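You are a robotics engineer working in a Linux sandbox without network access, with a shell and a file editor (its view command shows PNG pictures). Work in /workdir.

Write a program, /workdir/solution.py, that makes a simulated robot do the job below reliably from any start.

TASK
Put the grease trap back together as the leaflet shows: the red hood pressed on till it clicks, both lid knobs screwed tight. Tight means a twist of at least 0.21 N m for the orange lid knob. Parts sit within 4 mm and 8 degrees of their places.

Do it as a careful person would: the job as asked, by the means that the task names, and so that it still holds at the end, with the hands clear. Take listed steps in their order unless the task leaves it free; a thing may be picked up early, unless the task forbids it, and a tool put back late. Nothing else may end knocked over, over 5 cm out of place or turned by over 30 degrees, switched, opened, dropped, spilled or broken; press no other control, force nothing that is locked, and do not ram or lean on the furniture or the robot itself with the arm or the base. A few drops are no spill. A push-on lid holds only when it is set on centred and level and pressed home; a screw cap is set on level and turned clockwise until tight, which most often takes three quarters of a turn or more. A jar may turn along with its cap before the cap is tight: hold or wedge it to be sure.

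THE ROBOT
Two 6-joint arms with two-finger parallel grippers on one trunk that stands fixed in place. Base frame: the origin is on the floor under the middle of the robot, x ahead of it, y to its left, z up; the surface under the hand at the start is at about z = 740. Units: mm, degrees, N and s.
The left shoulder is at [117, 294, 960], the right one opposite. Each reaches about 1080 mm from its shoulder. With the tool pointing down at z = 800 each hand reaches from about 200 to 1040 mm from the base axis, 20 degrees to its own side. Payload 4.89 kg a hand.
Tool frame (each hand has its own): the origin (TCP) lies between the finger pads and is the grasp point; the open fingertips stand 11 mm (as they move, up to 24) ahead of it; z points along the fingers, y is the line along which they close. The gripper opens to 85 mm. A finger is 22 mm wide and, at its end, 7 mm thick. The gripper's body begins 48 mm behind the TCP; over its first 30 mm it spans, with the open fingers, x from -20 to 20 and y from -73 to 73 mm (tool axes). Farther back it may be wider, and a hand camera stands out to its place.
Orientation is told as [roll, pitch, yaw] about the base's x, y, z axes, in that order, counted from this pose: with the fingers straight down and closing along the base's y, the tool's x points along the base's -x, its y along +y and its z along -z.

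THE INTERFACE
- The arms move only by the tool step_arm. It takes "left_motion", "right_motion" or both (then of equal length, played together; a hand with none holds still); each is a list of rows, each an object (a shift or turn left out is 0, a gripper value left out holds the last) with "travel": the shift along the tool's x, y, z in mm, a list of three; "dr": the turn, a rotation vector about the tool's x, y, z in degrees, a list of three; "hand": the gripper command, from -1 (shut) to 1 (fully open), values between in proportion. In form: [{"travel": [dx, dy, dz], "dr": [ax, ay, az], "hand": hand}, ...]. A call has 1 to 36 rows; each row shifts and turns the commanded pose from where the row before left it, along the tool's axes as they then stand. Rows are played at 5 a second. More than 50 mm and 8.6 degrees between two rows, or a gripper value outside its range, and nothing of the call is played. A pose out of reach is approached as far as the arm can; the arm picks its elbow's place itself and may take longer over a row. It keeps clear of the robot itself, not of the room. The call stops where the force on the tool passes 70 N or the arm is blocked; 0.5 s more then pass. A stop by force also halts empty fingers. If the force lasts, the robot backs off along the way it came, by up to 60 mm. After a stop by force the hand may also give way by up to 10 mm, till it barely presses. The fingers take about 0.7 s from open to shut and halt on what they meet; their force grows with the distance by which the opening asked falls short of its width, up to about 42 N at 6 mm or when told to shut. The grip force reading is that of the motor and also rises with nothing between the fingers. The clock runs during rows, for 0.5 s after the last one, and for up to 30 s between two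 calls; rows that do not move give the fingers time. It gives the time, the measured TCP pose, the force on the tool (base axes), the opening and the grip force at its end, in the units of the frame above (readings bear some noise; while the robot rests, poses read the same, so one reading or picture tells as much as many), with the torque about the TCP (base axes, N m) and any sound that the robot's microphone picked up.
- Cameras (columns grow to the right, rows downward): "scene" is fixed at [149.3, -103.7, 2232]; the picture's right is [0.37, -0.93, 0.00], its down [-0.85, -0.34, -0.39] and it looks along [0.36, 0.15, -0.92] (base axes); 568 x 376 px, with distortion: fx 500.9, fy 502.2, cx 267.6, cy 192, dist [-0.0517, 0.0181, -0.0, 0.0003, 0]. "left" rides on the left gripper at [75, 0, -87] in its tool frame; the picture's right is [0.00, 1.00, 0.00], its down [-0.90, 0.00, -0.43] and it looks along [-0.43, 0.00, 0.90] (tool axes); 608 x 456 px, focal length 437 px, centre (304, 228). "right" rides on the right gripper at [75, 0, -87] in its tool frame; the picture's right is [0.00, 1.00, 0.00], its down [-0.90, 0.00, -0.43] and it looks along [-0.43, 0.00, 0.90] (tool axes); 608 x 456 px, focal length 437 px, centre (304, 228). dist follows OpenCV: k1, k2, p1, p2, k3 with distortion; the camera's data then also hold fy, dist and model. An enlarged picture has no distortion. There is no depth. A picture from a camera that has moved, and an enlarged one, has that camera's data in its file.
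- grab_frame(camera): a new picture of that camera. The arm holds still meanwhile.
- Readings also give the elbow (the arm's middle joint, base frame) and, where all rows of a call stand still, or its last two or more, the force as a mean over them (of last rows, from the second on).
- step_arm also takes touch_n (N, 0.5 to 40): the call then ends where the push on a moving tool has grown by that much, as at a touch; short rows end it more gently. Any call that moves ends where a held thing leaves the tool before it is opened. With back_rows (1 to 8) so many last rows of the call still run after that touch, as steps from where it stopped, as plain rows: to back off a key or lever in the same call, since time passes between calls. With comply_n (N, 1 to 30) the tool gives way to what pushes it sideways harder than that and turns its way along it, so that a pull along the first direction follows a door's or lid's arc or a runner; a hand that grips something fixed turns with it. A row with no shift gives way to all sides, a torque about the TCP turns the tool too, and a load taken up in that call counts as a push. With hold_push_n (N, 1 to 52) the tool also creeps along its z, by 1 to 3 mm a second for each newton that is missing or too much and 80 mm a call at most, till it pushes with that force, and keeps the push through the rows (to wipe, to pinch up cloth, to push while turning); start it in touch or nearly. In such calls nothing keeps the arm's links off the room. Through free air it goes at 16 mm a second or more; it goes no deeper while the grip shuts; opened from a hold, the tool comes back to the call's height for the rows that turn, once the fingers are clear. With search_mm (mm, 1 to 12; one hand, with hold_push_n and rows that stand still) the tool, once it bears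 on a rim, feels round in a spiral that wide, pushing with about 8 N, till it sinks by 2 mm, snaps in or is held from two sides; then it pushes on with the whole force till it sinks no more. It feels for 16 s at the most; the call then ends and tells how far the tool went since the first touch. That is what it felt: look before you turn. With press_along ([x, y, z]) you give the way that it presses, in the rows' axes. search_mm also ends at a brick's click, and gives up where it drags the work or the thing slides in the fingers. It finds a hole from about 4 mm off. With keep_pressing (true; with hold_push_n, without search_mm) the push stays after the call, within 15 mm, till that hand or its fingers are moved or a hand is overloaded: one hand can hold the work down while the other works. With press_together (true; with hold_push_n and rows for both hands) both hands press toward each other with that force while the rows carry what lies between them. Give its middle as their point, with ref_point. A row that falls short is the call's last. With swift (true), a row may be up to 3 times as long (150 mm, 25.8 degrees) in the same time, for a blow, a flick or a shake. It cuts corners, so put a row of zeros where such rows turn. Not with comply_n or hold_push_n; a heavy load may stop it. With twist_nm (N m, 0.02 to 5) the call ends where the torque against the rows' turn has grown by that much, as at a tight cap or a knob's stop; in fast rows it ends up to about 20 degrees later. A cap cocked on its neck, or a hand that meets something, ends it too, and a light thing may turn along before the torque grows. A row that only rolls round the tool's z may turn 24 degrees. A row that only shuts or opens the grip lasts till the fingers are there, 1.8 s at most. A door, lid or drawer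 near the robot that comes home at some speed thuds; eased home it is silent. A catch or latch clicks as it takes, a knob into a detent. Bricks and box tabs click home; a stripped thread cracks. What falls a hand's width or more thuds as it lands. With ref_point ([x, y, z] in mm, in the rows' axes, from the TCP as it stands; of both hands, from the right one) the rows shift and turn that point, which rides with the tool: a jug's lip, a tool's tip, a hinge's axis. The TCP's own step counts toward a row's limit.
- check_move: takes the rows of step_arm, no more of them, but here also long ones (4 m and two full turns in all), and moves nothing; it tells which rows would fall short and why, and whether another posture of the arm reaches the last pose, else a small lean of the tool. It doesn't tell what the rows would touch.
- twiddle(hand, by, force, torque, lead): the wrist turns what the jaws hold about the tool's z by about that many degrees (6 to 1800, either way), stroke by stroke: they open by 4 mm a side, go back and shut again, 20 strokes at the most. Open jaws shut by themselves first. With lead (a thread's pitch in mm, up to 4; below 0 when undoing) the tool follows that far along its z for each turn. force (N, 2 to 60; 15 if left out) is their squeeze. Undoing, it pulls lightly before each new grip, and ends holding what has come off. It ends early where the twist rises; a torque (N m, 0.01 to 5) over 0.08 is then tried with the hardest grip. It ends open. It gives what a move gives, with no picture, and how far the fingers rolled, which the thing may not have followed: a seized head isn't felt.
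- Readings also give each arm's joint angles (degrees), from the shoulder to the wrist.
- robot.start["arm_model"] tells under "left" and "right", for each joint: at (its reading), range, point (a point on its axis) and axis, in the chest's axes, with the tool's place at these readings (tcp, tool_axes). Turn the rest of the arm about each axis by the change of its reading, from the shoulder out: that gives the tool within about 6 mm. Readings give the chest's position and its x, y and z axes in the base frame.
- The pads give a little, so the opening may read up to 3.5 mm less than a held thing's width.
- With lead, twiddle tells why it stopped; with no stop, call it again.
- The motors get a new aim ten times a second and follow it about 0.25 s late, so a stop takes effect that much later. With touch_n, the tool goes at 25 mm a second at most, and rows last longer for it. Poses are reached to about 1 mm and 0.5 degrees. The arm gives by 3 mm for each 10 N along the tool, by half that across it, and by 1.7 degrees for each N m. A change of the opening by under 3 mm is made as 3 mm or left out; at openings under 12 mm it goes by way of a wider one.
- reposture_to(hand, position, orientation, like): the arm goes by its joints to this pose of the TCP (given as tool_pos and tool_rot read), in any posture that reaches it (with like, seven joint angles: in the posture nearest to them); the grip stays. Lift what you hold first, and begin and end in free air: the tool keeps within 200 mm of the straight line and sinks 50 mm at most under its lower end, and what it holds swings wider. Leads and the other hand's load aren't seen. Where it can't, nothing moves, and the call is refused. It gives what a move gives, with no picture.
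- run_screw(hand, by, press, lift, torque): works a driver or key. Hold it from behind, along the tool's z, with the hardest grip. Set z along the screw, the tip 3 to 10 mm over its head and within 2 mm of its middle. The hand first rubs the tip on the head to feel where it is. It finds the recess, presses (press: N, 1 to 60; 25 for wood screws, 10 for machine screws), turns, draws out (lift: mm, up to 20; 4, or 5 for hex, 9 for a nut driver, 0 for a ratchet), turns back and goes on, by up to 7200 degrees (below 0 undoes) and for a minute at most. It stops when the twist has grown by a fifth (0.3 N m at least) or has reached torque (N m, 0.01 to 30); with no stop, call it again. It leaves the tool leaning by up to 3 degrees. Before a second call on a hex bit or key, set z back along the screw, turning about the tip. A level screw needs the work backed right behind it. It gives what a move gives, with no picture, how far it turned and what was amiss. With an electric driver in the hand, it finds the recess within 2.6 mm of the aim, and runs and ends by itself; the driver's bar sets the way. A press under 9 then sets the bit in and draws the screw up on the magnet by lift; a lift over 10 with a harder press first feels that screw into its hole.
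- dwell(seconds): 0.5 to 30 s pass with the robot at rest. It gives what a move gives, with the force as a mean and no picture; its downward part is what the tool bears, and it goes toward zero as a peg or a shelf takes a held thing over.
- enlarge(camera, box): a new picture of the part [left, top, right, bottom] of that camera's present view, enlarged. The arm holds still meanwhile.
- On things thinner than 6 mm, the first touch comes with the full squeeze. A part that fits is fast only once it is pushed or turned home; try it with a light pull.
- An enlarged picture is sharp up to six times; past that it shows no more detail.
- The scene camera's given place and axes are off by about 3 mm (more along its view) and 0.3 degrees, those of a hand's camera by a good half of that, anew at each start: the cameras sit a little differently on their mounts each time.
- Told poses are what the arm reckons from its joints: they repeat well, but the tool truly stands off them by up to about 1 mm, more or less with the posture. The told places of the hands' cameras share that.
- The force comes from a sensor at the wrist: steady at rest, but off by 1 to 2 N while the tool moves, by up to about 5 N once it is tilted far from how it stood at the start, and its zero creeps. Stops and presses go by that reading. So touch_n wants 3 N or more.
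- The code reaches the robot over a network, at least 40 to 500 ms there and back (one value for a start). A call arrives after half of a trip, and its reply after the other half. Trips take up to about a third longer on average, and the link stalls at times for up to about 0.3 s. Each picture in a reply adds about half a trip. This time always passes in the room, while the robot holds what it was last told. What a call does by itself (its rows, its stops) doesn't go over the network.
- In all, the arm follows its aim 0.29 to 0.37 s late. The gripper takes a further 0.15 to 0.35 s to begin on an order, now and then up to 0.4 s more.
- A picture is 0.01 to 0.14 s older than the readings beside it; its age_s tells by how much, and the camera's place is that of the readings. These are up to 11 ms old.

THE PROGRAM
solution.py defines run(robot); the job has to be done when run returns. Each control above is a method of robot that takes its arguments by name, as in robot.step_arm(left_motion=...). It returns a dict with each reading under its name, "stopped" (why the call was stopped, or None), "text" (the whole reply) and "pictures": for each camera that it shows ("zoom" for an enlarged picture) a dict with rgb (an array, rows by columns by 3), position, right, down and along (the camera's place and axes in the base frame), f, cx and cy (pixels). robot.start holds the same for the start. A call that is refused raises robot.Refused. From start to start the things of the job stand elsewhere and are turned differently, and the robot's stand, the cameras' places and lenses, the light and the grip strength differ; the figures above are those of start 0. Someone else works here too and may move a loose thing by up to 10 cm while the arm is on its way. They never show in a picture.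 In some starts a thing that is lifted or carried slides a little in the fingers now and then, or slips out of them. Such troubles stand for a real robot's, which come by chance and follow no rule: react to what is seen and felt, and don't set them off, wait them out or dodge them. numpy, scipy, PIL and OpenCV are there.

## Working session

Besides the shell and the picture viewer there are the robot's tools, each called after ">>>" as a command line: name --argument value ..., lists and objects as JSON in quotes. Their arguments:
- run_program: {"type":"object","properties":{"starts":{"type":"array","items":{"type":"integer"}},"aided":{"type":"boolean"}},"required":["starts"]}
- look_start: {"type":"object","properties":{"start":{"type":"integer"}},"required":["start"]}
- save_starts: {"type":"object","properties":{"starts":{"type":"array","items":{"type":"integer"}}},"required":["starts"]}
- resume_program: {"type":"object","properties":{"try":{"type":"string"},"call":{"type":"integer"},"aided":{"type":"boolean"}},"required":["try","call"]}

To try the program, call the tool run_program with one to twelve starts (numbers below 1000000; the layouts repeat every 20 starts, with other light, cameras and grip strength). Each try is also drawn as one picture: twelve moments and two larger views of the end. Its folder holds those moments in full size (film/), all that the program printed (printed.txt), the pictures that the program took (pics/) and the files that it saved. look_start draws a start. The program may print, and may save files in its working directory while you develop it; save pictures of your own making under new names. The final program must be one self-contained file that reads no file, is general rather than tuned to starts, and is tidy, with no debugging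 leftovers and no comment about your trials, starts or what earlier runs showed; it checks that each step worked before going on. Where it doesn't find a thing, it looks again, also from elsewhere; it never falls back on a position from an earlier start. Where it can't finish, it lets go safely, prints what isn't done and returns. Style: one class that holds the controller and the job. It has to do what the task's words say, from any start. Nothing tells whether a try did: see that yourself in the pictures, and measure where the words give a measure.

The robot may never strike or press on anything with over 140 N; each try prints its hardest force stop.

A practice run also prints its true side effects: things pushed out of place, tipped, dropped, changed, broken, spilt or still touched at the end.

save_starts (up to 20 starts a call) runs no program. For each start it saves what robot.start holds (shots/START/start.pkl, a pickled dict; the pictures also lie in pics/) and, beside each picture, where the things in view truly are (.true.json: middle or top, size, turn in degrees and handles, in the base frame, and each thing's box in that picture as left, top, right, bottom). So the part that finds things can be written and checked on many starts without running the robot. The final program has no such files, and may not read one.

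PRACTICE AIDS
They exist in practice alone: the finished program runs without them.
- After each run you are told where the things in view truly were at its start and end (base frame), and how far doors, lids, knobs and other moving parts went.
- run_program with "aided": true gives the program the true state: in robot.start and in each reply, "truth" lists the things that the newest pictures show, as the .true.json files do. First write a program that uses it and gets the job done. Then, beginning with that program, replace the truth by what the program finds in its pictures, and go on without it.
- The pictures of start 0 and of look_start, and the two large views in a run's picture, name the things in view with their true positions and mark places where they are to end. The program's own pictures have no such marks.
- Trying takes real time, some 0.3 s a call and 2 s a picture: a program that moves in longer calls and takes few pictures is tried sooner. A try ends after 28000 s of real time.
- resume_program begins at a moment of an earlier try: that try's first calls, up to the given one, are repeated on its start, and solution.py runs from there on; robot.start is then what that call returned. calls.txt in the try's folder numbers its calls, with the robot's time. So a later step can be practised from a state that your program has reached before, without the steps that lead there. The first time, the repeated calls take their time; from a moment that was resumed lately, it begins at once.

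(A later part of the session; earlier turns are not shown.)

>>> run_program --starts '[59,60,61,62,63,64,65,66,67,68,69,70]'

```text
start 59: the program ran to its end; ended at 961 s after 361 calls; force stops 0; side effects: none; picture: runs/046_start59/film.png
truly, at the start (base frame, mm): steel grease trap middle [702.0, 101.0, 817.0], turned -96.0 degrees; yellow weir plate middle [771.0, 394.0, 800.0], turned -79.0 degrees; blue baffle middle [781.0, 345.0, 809.0], turned -79.0 degrees; green strainer basket middle [825.0, 513.0, 792.0], turned 97.0 degrees; white standpipe middle [647.0, 573.0, 769.0], turned -4.0 degrees; grey trap lid middle [710.0, -190.0, 759.0], turned -2.0 degrees; red pipe hood middle [629.0, 399.0, 753.0], turned -132.0 degrees; orange lid knob middle [539.0, 261.0, 748.0], turned 163.0 degrees; orange lid knob middle [791.0, -344.0, 748.0], turned 155.0 degrees; baffle stand middle [776.0, 370.0, 756.0], turned -79.0 degrees; red clip middle [600.0, 725.0, 752.0], turned -90.0 degrees; blue stacking post middle [670.0, 730.0, 775.0], turned -90.0 degrees
truly, at the end (base frame, mm): steel grease trap middle [701.0, 101.0, 817.0], turned -96.0 degrees; grey trap lid middle [701.0, 101.0, 894.0], turned 84.0 degrees; orange lid knob middle [685.0, -45.0, 887.0], turned 104.0 degrees; orange lid knob middle [717.0, 248.0, 887.0], turned 177.0 degrees; red clip middle [600.0, 725.0, 752.0], turned -90.0 degrees; blue stacking post middle [670.0, 730.0, 775.0], turned -90.0 degrees; yellow divider middle [665.0, 796.0, 776.0], turned 0.0 degrees; yellow divider middle [665.0, 832.0, 776.0], turned 0.0 degrees
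Trouble: the lid left the fingers.
Trouble: the lid is not where it was.
The grease trap is back together.

start 60: the program ran to its end; ended at 808 s after 302 calls; force stops 0; side effects: none; picture: runs/046_start60/film.png
truly, at the start (base frame, mm): steel grease trap middle [641.0, 68.0, 817.0], turned 83.0 degrees; yellow weir plate middle [709.0, 337.0, 800.0], turned -87.0 degrees; blue baffle middle [712.0, 287.0, 809.0], turned -87.0 degrees; green strainer basket middle [733.0, 433.0, 792.0], turned 96.0 degrees; white standpipe middle [768.0, 555.0, 769.0], turned 116.0 degrees; grey trap lid middle [684.0, -225.0, 759.0], turned 1.0 degrees; red pipe hood middle [580.0, 427.0, 753.0], turned 165.0 degrees; orange lid knob middle [544.0, 308.0, 748.0], turned -120.0 degrees; orange lid knob middle [755.0, -416.0, 748.0], turned -174.0 degrees
truly, at the end (base frame, mm): steel grease trap middle [641.0, 68.0, 817.0], turned 83.0 degrees; grey trap lid middle [641.0, 67.0, 894.0], turned 83.0 degrees; orange lid knob middle [659.0, 214.0, 887.0], turned -138.0 degrees; blue stacking post middle [670.0, 680.0, 775.0], turned -90.0 degrees
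Trouble: the blue baffle left the fingers.
Trouble: the blue baffle is not where it was.
Trouble: the basket left the fingers.
Trouble: the basket is not where it was.
The grease trap is back together.

start 61: the program ran to its end; ended at 799 s after 335 calls; force stops 0; side effects: none; picture: runs/046_start61/film.png
truly, at the start (base frame, mm): steel grease trap middle [759.0, 53.0, 817.0], turned -174.0 degrees; yellow weir plate middle [764.0, 432.0, 800.0], turned -113.0 degrees; blue baffle middle [744.0, 386.0, 809.0], turned -113.0 degrees; green strainer basket middle [747.0, 270.0, 792.0], turned -81.0 degrees; white standpipe middle [666.0, 578.0, 769.0], turned -176.0 degrees; grey trap lid middle [720.0, -180.0, 759.0], turned 0.0 degrees; red pipe hood middle [597.0, 342.0, 753.0], turned 87.0 degrees; orange lid knob middle [563.0, 572.0, 748.0], turned -91.0 degrees; orange lid knob middle [792.0, -333.0, 748.0], turned 84.0 degrees; baffle stand middle [754.0, 409.0, 756.0], turned -113.0 degrees
truly, at the end (base frame, mm): steel grease trap middle [758.0, 52.0, 817.0], turned -174.0 degrees; grey trap lid middle [758.0, 52.0, 894.0], turned 6.0 degrees; orange lid knob middle [612.0, 37.0, 887.0], turned -174.0 degrees; orange lid knob middle [905.0, 67.0, 887.0], turned 77.0 degrees; red clip middle [650.0, 725.0, 752.0], turned -90.0 degrees
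The grease trap is back together.

start 62: the program ran to its end; ended at 1025 s after 507 calls; force stops 0; side effects: none; picture: runs/046_start62/film.png
truly, at the start (base frame, mm): steel grease trap middle [813.0, 75.0, 817.0], turned -6.0 degrees; yellow weir plate middle [892.0, 393.0, 800.0], turned -116.0 degrees; blue baffle middle [870.0, 348.0, 809.0], turned -116.0 degrees; green strainer basket middle [843.0, 562.0, 792.0], turned -101.0 degrees; white standpipe middle [591.0, 83.0, 769.0], turned 177.0 degrees; grey trap lid middle [741.0, -160.0, 759.0], turned 1.0 degrees; red pipe hood middle [699.0, 250.0, 753.0], turned 115.0 degrees; orange lid knob middle [704.0, 510.0, 748.0], turned 45.0 degrees; orange lid knob middle [878.0, -325.0, 748.0], turned -29.0 degrees; baffle stand middle [881.0, 370.0, 756.0], turned -116.0 degrees
truly, at the end (base frame, mm): steel grease trap middle [812.0, 75.0, 817.0], turned -6.0 degrees; grey trap lid middle [813.0, 75.0, 894.0], turned -6.0 degrees; orange lid knob middle [666.0, 91.0, 887.0], turned -19.0 degrees
Trouble: the hood is not where it was.
Trouble: the lid knob left the fingers.
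Trouble: the lid knob is not where it was.
The grease trap is back together.

start 63: the program ran to its end; ended at 748 s after 274 calls; force stops 0; side effects: none; picture: runs/046_start63/film.png
truly, at the start (base frame, mm): steel grease trap middle [656.0, 6.0, 817.0], turned -93.0 degrees; yellow weir plate middle [667.0, 327.0, 800.0], turned -96.0 degrees; blue baffle middle [662.0, 278.0, 809.0], turned -96.0 degrees; green strainer basket middle [819.0, 398.0, 792.0], turned -169.0 degrees; white standpipe middle [493.0, 232.0, 769.0], turned -81.0 degrees; grey trap lid middle [623.0, -279.0, 759.0], turned 3.0 degrees; red pipe hood middle [564.0, 443.0, 753.0], turned -17.0 degrees; orange lid knob middle [464.0, 134.0, 748.0], turned -139.0 degrees; orange lid knob middle [526.0, -441.0, 748.0], turned -107.0 degrees; baffle stand middle [664.0, 302.0, 756.0], turned -96.0 degrees; blue stacking post middle [690.0, 630.0, 775.0], turned -90.0 degrees; blue stacking post middle [620.0, 630.0, 775.0], turned -90.0 degrees; red clip middle [550.0, 625.0, 752.0], turned -90.0 degrees; yellow divider middle [615.0, 696.0, 776.0], turned 0.0 degrees; yellow divider middle [615.0, 732.0, 776.0], turned 0.0 degrees
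truly, at the end (base frame, mm): steel grease trap middle [656.0, 6.0, 817.0], turned -93.0 degrees; yellow weir plate middle [657.0, 41.0, 798.0], turned -93.0 degrees; blue baffle middle [653.0, -40.0, 807.0], turned -93.0 degrees; green strainer basket middle [662.0, 89.0, 814.0], turned -93.0 degrees; white standpipe middle [652.0, -84.0, 813.0], turned -171.0 degrees; grey trap lid middle [656.0, 5.0, 894.0], turned 87.0 degrees; red pipe hood middle [652.0, -84.0, 845.0], turned -130.0 degrees; orange lid knob middle [648.0, -141.0, 887.0], turned 166.0 degrees; orange lid knob middle [664.0, 153.0, 887.0], turned -76.0 degrees; yellow divider middle [615.0, 732.0, 776.0], turned 0.0 degrees; yellow divider middle [615.0, 696.0, 776.0], turned 0.0 degrees; yellow divider middle [615.0, 768.0, 776.0], turned 0.0 degrees; red clip middle [550.0, 625.0, 752.0], turned -90.0 degrees; blue stacking post middle [620.0, 630.0, 775.0], turned -90.0 degrees; divider stand middle [615.0, 750.0, 753.0], turned -90.0 degrees; blue stacking post middle [690.0, 630.0, 775.0], turned -90.0 degrees
Trouble: the standpipe is not where it was.
The grease trap is back together.

start 64: the program ran to its end; ended at 809 s after 273 calls; force stops 0; side effects: none; picture: runs/046_start64/film.png
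truly, at the start (base frame, mm): steel grease trap middle [538.0, -3.0, 817.0], turned 25.0 degrees; yellow weir plate middle [656.0, 276.0, 800.0], turned -86.0 degrees; blue baffle middle [660.0, 227.0, 809.0], turned -86.0 degrees; green strainer basket middle [739.0, 391.0, 792.0], turned 98.0 degrees; white standpipe middle [515.0, 260.0, 769.0], turned 116.0 degrees; grey trap lid middle [592.0, -301.0, 759.0], turned 13.0 degrees; red pipe hood middle [434.0, 345.0, 753.0], turned 19.0 degrees; orange lid knob middle [421.0, 420.0, 748.0], turned 6.0 degrees; orange lid knob middle [515.0, -478.0, 748.0], turned 150.0 degrees; baffle stand middle [658.0, 251.0, 756.0], turned -86.0 degrees; leaflet middle [868.0, 65.0, 873.0], turned -93.0 degrees
truly, at the end (base frame, mm): steel grease trap middle [538.0, -4.0, 817.0], turned 25.0 degrees; grey trap lid middle [539.0, -4.0, 894.0], turned 25.0 degrees; orange lid knob middle [404.0, -65.0, 887.0], turned -86.0 degrees; orange lid knob middle [671.0, 58.0, 887.0], turned 169.0 degrees; yellow divider middle [565.0, 732.0, 776.0], turned 0.0 degrees; yellow divider middle [565.0, 696.0, 776.0], turned 0.0 degrees; yellow divider middle [565.0, 768.0, 776.0], turned 0.0 degrees; red clip middle [500.0, 625.0, 752.0], turned -90.0 degrees; blue stacking post middle [570.0, 630.0, 775.0], turned -90.0 degrees; divider stand middle [565.0, 750.0, 753.0], turned -90.0 degrees; blue stacking post middle [640.0, 630.0, 775.0], turned -90.0 degrees; white roller middle [605.0, -835.0, 750.0], turned -90.0 degrees; white roller middle [595.0, -890.0, 750.0], turned -90.0 degrees
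The grease trap is back together.

start 65: the program ran to its end; ended at 864 s after 349 calls; force stops 0; side effects: none; picture: runs/046_start65/film.png
truly, at the start (base frame, mm): steel grease trap middle [754.0, 91.0, 817.0], turned -16.0 degrees; yellow weir plate middle [805.0, 376.0, 800.0], turned -78.0 degrees; blue baffle middle [815.0, 327.0, 809.0], turned -78.0 degrees; green strainer basket middle [696.0, 527.0, 792.0], turned 1.0 degrees; white standpipe middle [519.0, -5.0, 769.0], turned 164.0 degrees; grey trap lid middle [795.0, -233.0, 759.0], turned 4.0 degrees; red pipe hood middle [594.0, 463.0, 753.0], turned 176.0 degrees; orange lid knob middle [637.0, 297.0, 748.0], turned -153.0 degrees; orange lid knob middle [767.0, -382.0, 748.0], turned 38.0 degrees
truly, at the end (base frame, mm): steel grease trap middle [755.0, 91.0, 817.0], turned -16.0 degrees; grey trap lid middle [753.0, 92.0, 894.0], turned -16.0 degrees; orange lid knob middle [614.0, 133.0, 887.0], turned -127.0 degrees; red clip middle [650.0, 725.0, 752.0], turned -90.0 degrees
The grease trap is back together.

start 66: the program ran to its end; ended at 905 s after 313 calls; force stops 0; side effects: none; picture: runs/046_start66/film.png
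truly, at the start (base frame, mm): steel grease trap middle [753.0, -11.0, 817.0], turned -23.0 degrees; yellow weir plate middle [849.0, 272.0, 800.0], turned -91.0 degrees; blue baffle middle [848.0, 222.0, 809.0], turned -91.0 degrees; green strainer basket middle [952.0, 364.0, 792.0], turned -102.0 degrees; white standpipe middle [679.0, 189.0, 769.0], turned 114.0 degrees; grey trap lid middle [762.0, -360.0, 759.0], turned 9.0 degrees; red pipe hood middle [660.0, 358.0, 753.0], turned -20.0 degrees; orange lid knob middle [746.0, 370.0, 748.0], turned 114.0 degrees; orange lid knob middle [828.0, -519.0, 748.0], turned 24.0 degrees; baffle stand middle [848.0, 247.0, 756.0], turned -91.0 degrees
truly, at the end (base frame, mm): steel grease trap middle [754.0, -12.0, 817.0], turned -23.0 degrees; grey trap lid middle [754.0, -11.0, 894.0], turned -23.0 degrees; orange lid knob middle [619.0, 46.0, 887.0], turned 53.0 degrees; orange lid knob middle [889.0, -69.0, 887.0], turned 31.0 degrees
Trouble: the lid knob left the fingers.
Trouble: the lid knob is not where it was.
The grease trap is back together.

start 67: the program ran to its end; ended at 743 s after 283 calls; force stops 0; side effects: none; picture: runs/046_start67/film.png
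truly, at the start (base frame, mm): steel grease trap middle [694.0, 158.0, 817.0], turned -82.0 degrees; yellow weir plate middle [789.0, 447.0, 800.0], turned -69.0 degrees; blue baffle middle [807.0, 400.0, 809.0], turned -69.0 degrees; green strainer basket middle [791.0, 611.0, 792.0], turned -5.0 degrees; white standpipe middle [619.0, 591.0, 769.0], turned 32.0 degrees; grey trap lid middle [672.0, -170.0, 759.0], turned -8.0 degrees; red pipe hood middle [583.0, 421.0, 753.0], turned -134.0 degrees; orange lid knob middle [622.0, 509.0, 748.0], turned 60.0 degrees; orange lid knob middle [577.0, -334.0, 748.0], turned 16.0 degrees; baffle stand middle [798.0, 424.0, 756.0], turned -69.0 degrees
truly, at the end (base frame, mm): steel grease trap middle [693.0, 158.0, 817.0], turned -82.0 degrees; grey trap lid middle [693.0, 157.0, 894.0], turned -82.0 degrees; orange lid knob middle [714.0, 12.0, 887.0], turned -10.0 degrees; orange lid knob middle [672.0, 303.0, 887.0], turned 37.0 degrees; blue stacking post middle [670.0, 780.0, 775.0], turned -90.0 degrees; yellow divider middle [665.0, 846.0, 776.0], turned 0.0 degrees
Trouble: the basket is not where it was.
The grease trap is back together.

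start 68: the program ran to its end; ended at 790 s after 278 calls; force stops 0; side effects: none; picture: runs/046_start68/film.png
truly, at the start (base frame, mm): steel grease trap middle [633.0, 105.0, 817.0], turned -7.0 degrees; yellow weir plate middle [723.0, 378.0, 800.0], turned -93.0 degrees; blue baffle middle [721.0, 328.0, 809.0], turned -93.0 degrees; green strainer basket middle [697.0, 469.0, 792.0], turned -87.0 degrees; white standpipe middle [556.0, 468.0, 769.0], turned 68.0 degrees; grey trap lid middle [653.0, -161.0, 759.0], turned -8.0 degrees; red pipe hood middle [612.0, 575.0, 753.0], turned -34.0 degrees; orange lid knob middle [465.0, 575.0, 748.0], turned 128.0 degrees; orange lid knob middle [621.0, -338.0, 748.0], turned -178.0 degrees; red clip middle [550.0, 725.0, 752.0], turned -90.0 degrees; blue stacking post middle [620.0, 730.0, 775.0], turned -90.0 degrees; baffle stand middle [722.0, 353.0, 756.0], turned -93.0 degrees; blue stacking post middle [690.0, 730.0, 775.0], turned -90.0 degrees
truly, at the end (base frame, mm): steel grease trap middle [633.0, 106.0, 817.0], turned -8.0 degrees; grey trap lid middle [634.0, 105.0, 894.0], turned -8.0 degrees; orange lid knob middle [779.0, 86.0, 887.0], turned 40.0 degrees; orange lid knob middle [488.0, 126.0, 887.0], turned -157.0 degrees; blue stacking post middle [620.0, 730.0, 775.0], turned -90.0 degrees; yellow divider middle [615.0, 796.0, 776.0], turned 0.0 degrees; yellow divider middle [615.0, 832.0, 776.0], turned 0.0 degrees; yellow divider middle [615.0, 868.0, 776.0], turned 0.0 degrees; blue stacking post middle [690.0, 730.0, 775.0], turned -90.0 degrees; divider stand middle [615.0, 850.0, 753.0], turned -90.0 degrees; white roller middle [655.0, -735.0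, 750.0], turned -90.0 degrees; white roller middle [645.0, -790.0, 750.0], turned -90.0 degrees
The grease trap is back together.

start 69: the program ran to its end; ended at 761 s after 292 calls; force stops 0; side effects: none; picture: runs/046_start69/film.png
truly, at the start (base frame, mm): steel grease trap middle [726.0, 45.0, 817.0], turned -89.0 degrees; yellow weir plate middle [616.0, 313.0, 800.0], turned -104.0 degrees; blue baffle middle [603.0, 265.0, 809.0], turned -104.0 degrees; green strainer basket middle [704.0, 465.0, 792.0], turned -161.0 degrees; white standpipe middle [511.0, 437.0, 769.0], turned 132.0 degrees; grey trap lid middle [825.0, -299.0, 759.0], turned -179.0 degrees; red pipe hood middle [544.0, 5.0, 753.0], turned -119.0 degrees; orange lid knob middle [542.0, 519.0, 748.0], turned 137.0 degrees; orange lid knob middle [570.0, -299.0, 748.0], turned -99.0 degrees; baffle stand middle [609.0, 289.0, 756.0], turned -104.0 degrees; blue stacking post middle [670.0, 680.0, 775.0], turned -90.0 degrees
truly, at the end (base frame, mm): steel grease trap middle [726.0, 45.0, 817.0], turned -89.0 degrees; grey trap lid middle [726.0, 45.0, 894.0], turned -89.0 degrees; orange lid knob middle [724.0, 192.0, 887.0], turned 68.0 degrees; orange lid knob middle [728.0, -102.0, 887.0], turned -121.0 degrees; red clip middle [600.0, 675.0, 752.0], turned -90.0 degrees; yellow divider middle [665.0, 746.0, 776.0], turned 0.0 degrees; yellow divider middle [665.0, 782.0, 776.0], turned 0.0 degrees; blue stacking post middle [670.0, 680.0, 775.0], turned -90.0 degrees; yellow divider middle [665.0, 818.0, 776.0], turned 0.0 degrees
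Trouble: the standpipe is not where it was.
The grease trap is back together.

start 70: the program ran to its end; ended at 762 s after 291 calls; force stops 0; side effects: none; picture: runs/046_start70/film.png
truly, at the start (base frame, mm): steel grease trap middle [750.0, 19.0, 817.0], turned -96.0 degrees; yellow weir plate middle [697.0, 326.0, 800.0], turned -64.0 degrees; blue baffle middle [718.0, 281.0, 809.0], turned -64.0 degrees; green strainer basket middle [968.0, 464.0, 792.0], turned -11.0 degrees; white standpipe middle [598.0, -82.0, 769.0], turned -180.0 degrees; grey trap lid middle [778.0, -320.0, 759.0], turned 11.0 degrees; red pipe hood middle [866.0, 349.0, 753.0], turned 78.0 degrees; orange lid knob middle [653.0, 422.0, 748.0], turned 93.0 degrees; orange lid knob middle [638.0, -486.0, 748.0], turned 77.0 degrees; baffle stand middle [708.0, 303.0, 756.0], turned -64.0 degrees
truly, at the end (base frame, mm): steel grease trap middle [750.0, 19.0, 817.0], turned -96.0 degrees; grey trap lid middle [749.0, 20.0, 894.0], turned 84.0 degrees; orange lid knob middle [764.0, 166.0, 887.0], turned 44.0 degrees; orange lid knob middle [735.0, -127.0, 887.0], turned 82.0 degrees
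Trouble: the basket left the fingers.
Trouble: the basket is not where it was.
The grease trap is back together.
```

```bash
cd /workdir; for r in runs/046_*; do echo "$r $(grep -h '^TIGHT' $r/log.txt | awk '{printf "%s(%s) ",$2,$7}') $(grep -c snap $r/log.txt) $(grep -h '^PLAN lid knob' $r/log.txt | awk '{printf "%s/%s ",$4,$6}') $(grep -h '^RETRY\|^SPIRAL\|^PUSH\|looks [234]' $r/log.txt | tr '\n' ';')"; done; ls runs/002_start1 runs/002_start1/pics runs/003_start0/pics | head -60; ls tmp/*.png
```

```text
runs/046_start59 0.43(660.3) 0.33(953.9)  1 left/0 right/12  
runs/046_start60 0.41(603.8) 0.49(800.4)  1 left/0 right/0  
runs/046_start61 0.38(543.1) 0.44(793.1)  1 left/0 right/24  
runs/046_start62 0.46(525.4) 0.41(1019.1)  1 left/0 right/30 right/30  PUSH hood 8.7;
runs/046_start63 0.45(571.3) 0.45(741.6)  1 right/0 right/0  
runs/046_start64 0.43(616.0) 0.4(802.8)  1 left/0 right/0  PUSH hood 8.9;
runs/046_start65 0.38(579.3) 0.4(857.5)  1 left/0 right/18  
runs/046_start66 0.39(630.3) 0.44(898.3)  1 left/0 right/6 right/6  RETRY blue baffle short 3.9;
runs/046_start67 0.49(560.5) 0.49(738.4)  1 left/0 left/6  RETRY blue baffle short 22.7;RETRY yellow weir plate short 125.5;
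runs/046_start68 0.49(560.6) 0.48(782.4)  1 left/0 right/0  
runs/046_start69 0.39(565.1) 0.44(754.8)  1 left/0 right/0  
runs/046_start70 0.51(585.4) 0.44(756.4)  1 left/0 right/0  PUSH hood 8.7;
runs/002_start1:
pics

runs/002_start1/pics:
000_left.json
000_left.png
000_right.json
000_right.png
000_scene.json
000_scene.png

runs/003_start0/pics:
000_left.json
000_left.png
000_right.json
000_right.png
000_scene.json
000_scene.png
002_right.json
002_right.png
003_zoom.json
003_zoom.png
005_right.json
005_right.png
006_zoom.json
006_zoom.png
tmp/leaf.png
tmp/m.png
tmp/m1.png
tmp/m28.png
tmp/sc0.png
tmp/sc1.png
tmp/t.png
```

View /workdir/runs/046_start62/film.png

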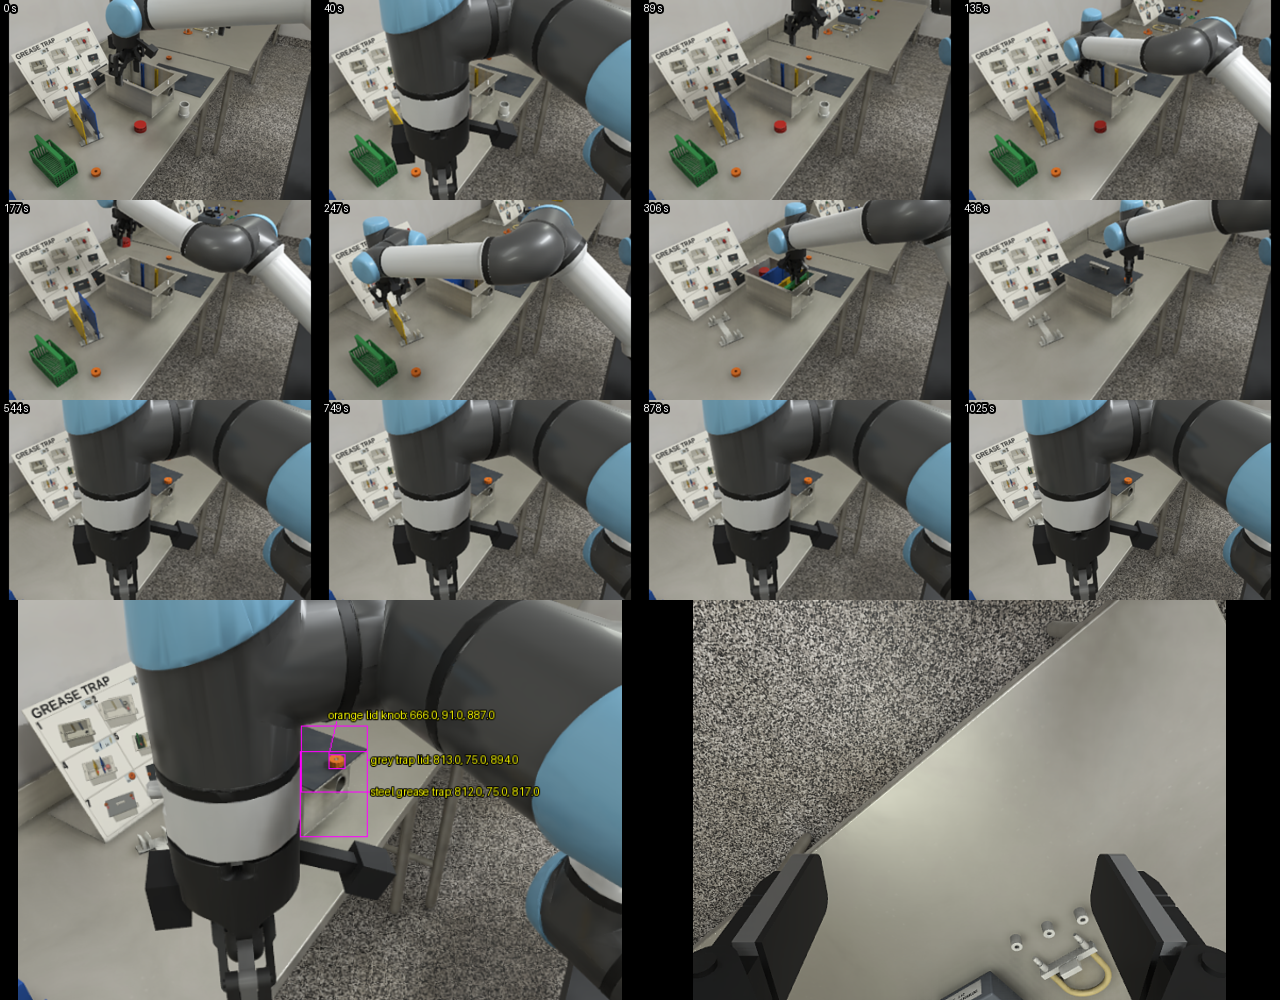

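```bash
cd /workdir && ls && cat build.sh && wc -l src/*.py
```

```text
base.py
build.sh
pics
runs
shots
solution.py
src
start0
tmp
#!/bin/bash
cd /workdir
cat src/a_shapes.py src/b_vision.py src/c_arm.py src/d_job.py > solution.py
[ "$1" = dev ] && cat src/z_dev.py >> solution.py
[ -n "$2" ] && cat "$2" >> solution.py
python3 -c "import ast;ast.parse(open('solution.py').read())" && wc -l solution.py
  316 src/a_shapes.py
  239 src/b_vision.py
   78 src/c_arm.py
  653 src/d_job.py
   85 src/z_dev.py
 1371 total
```

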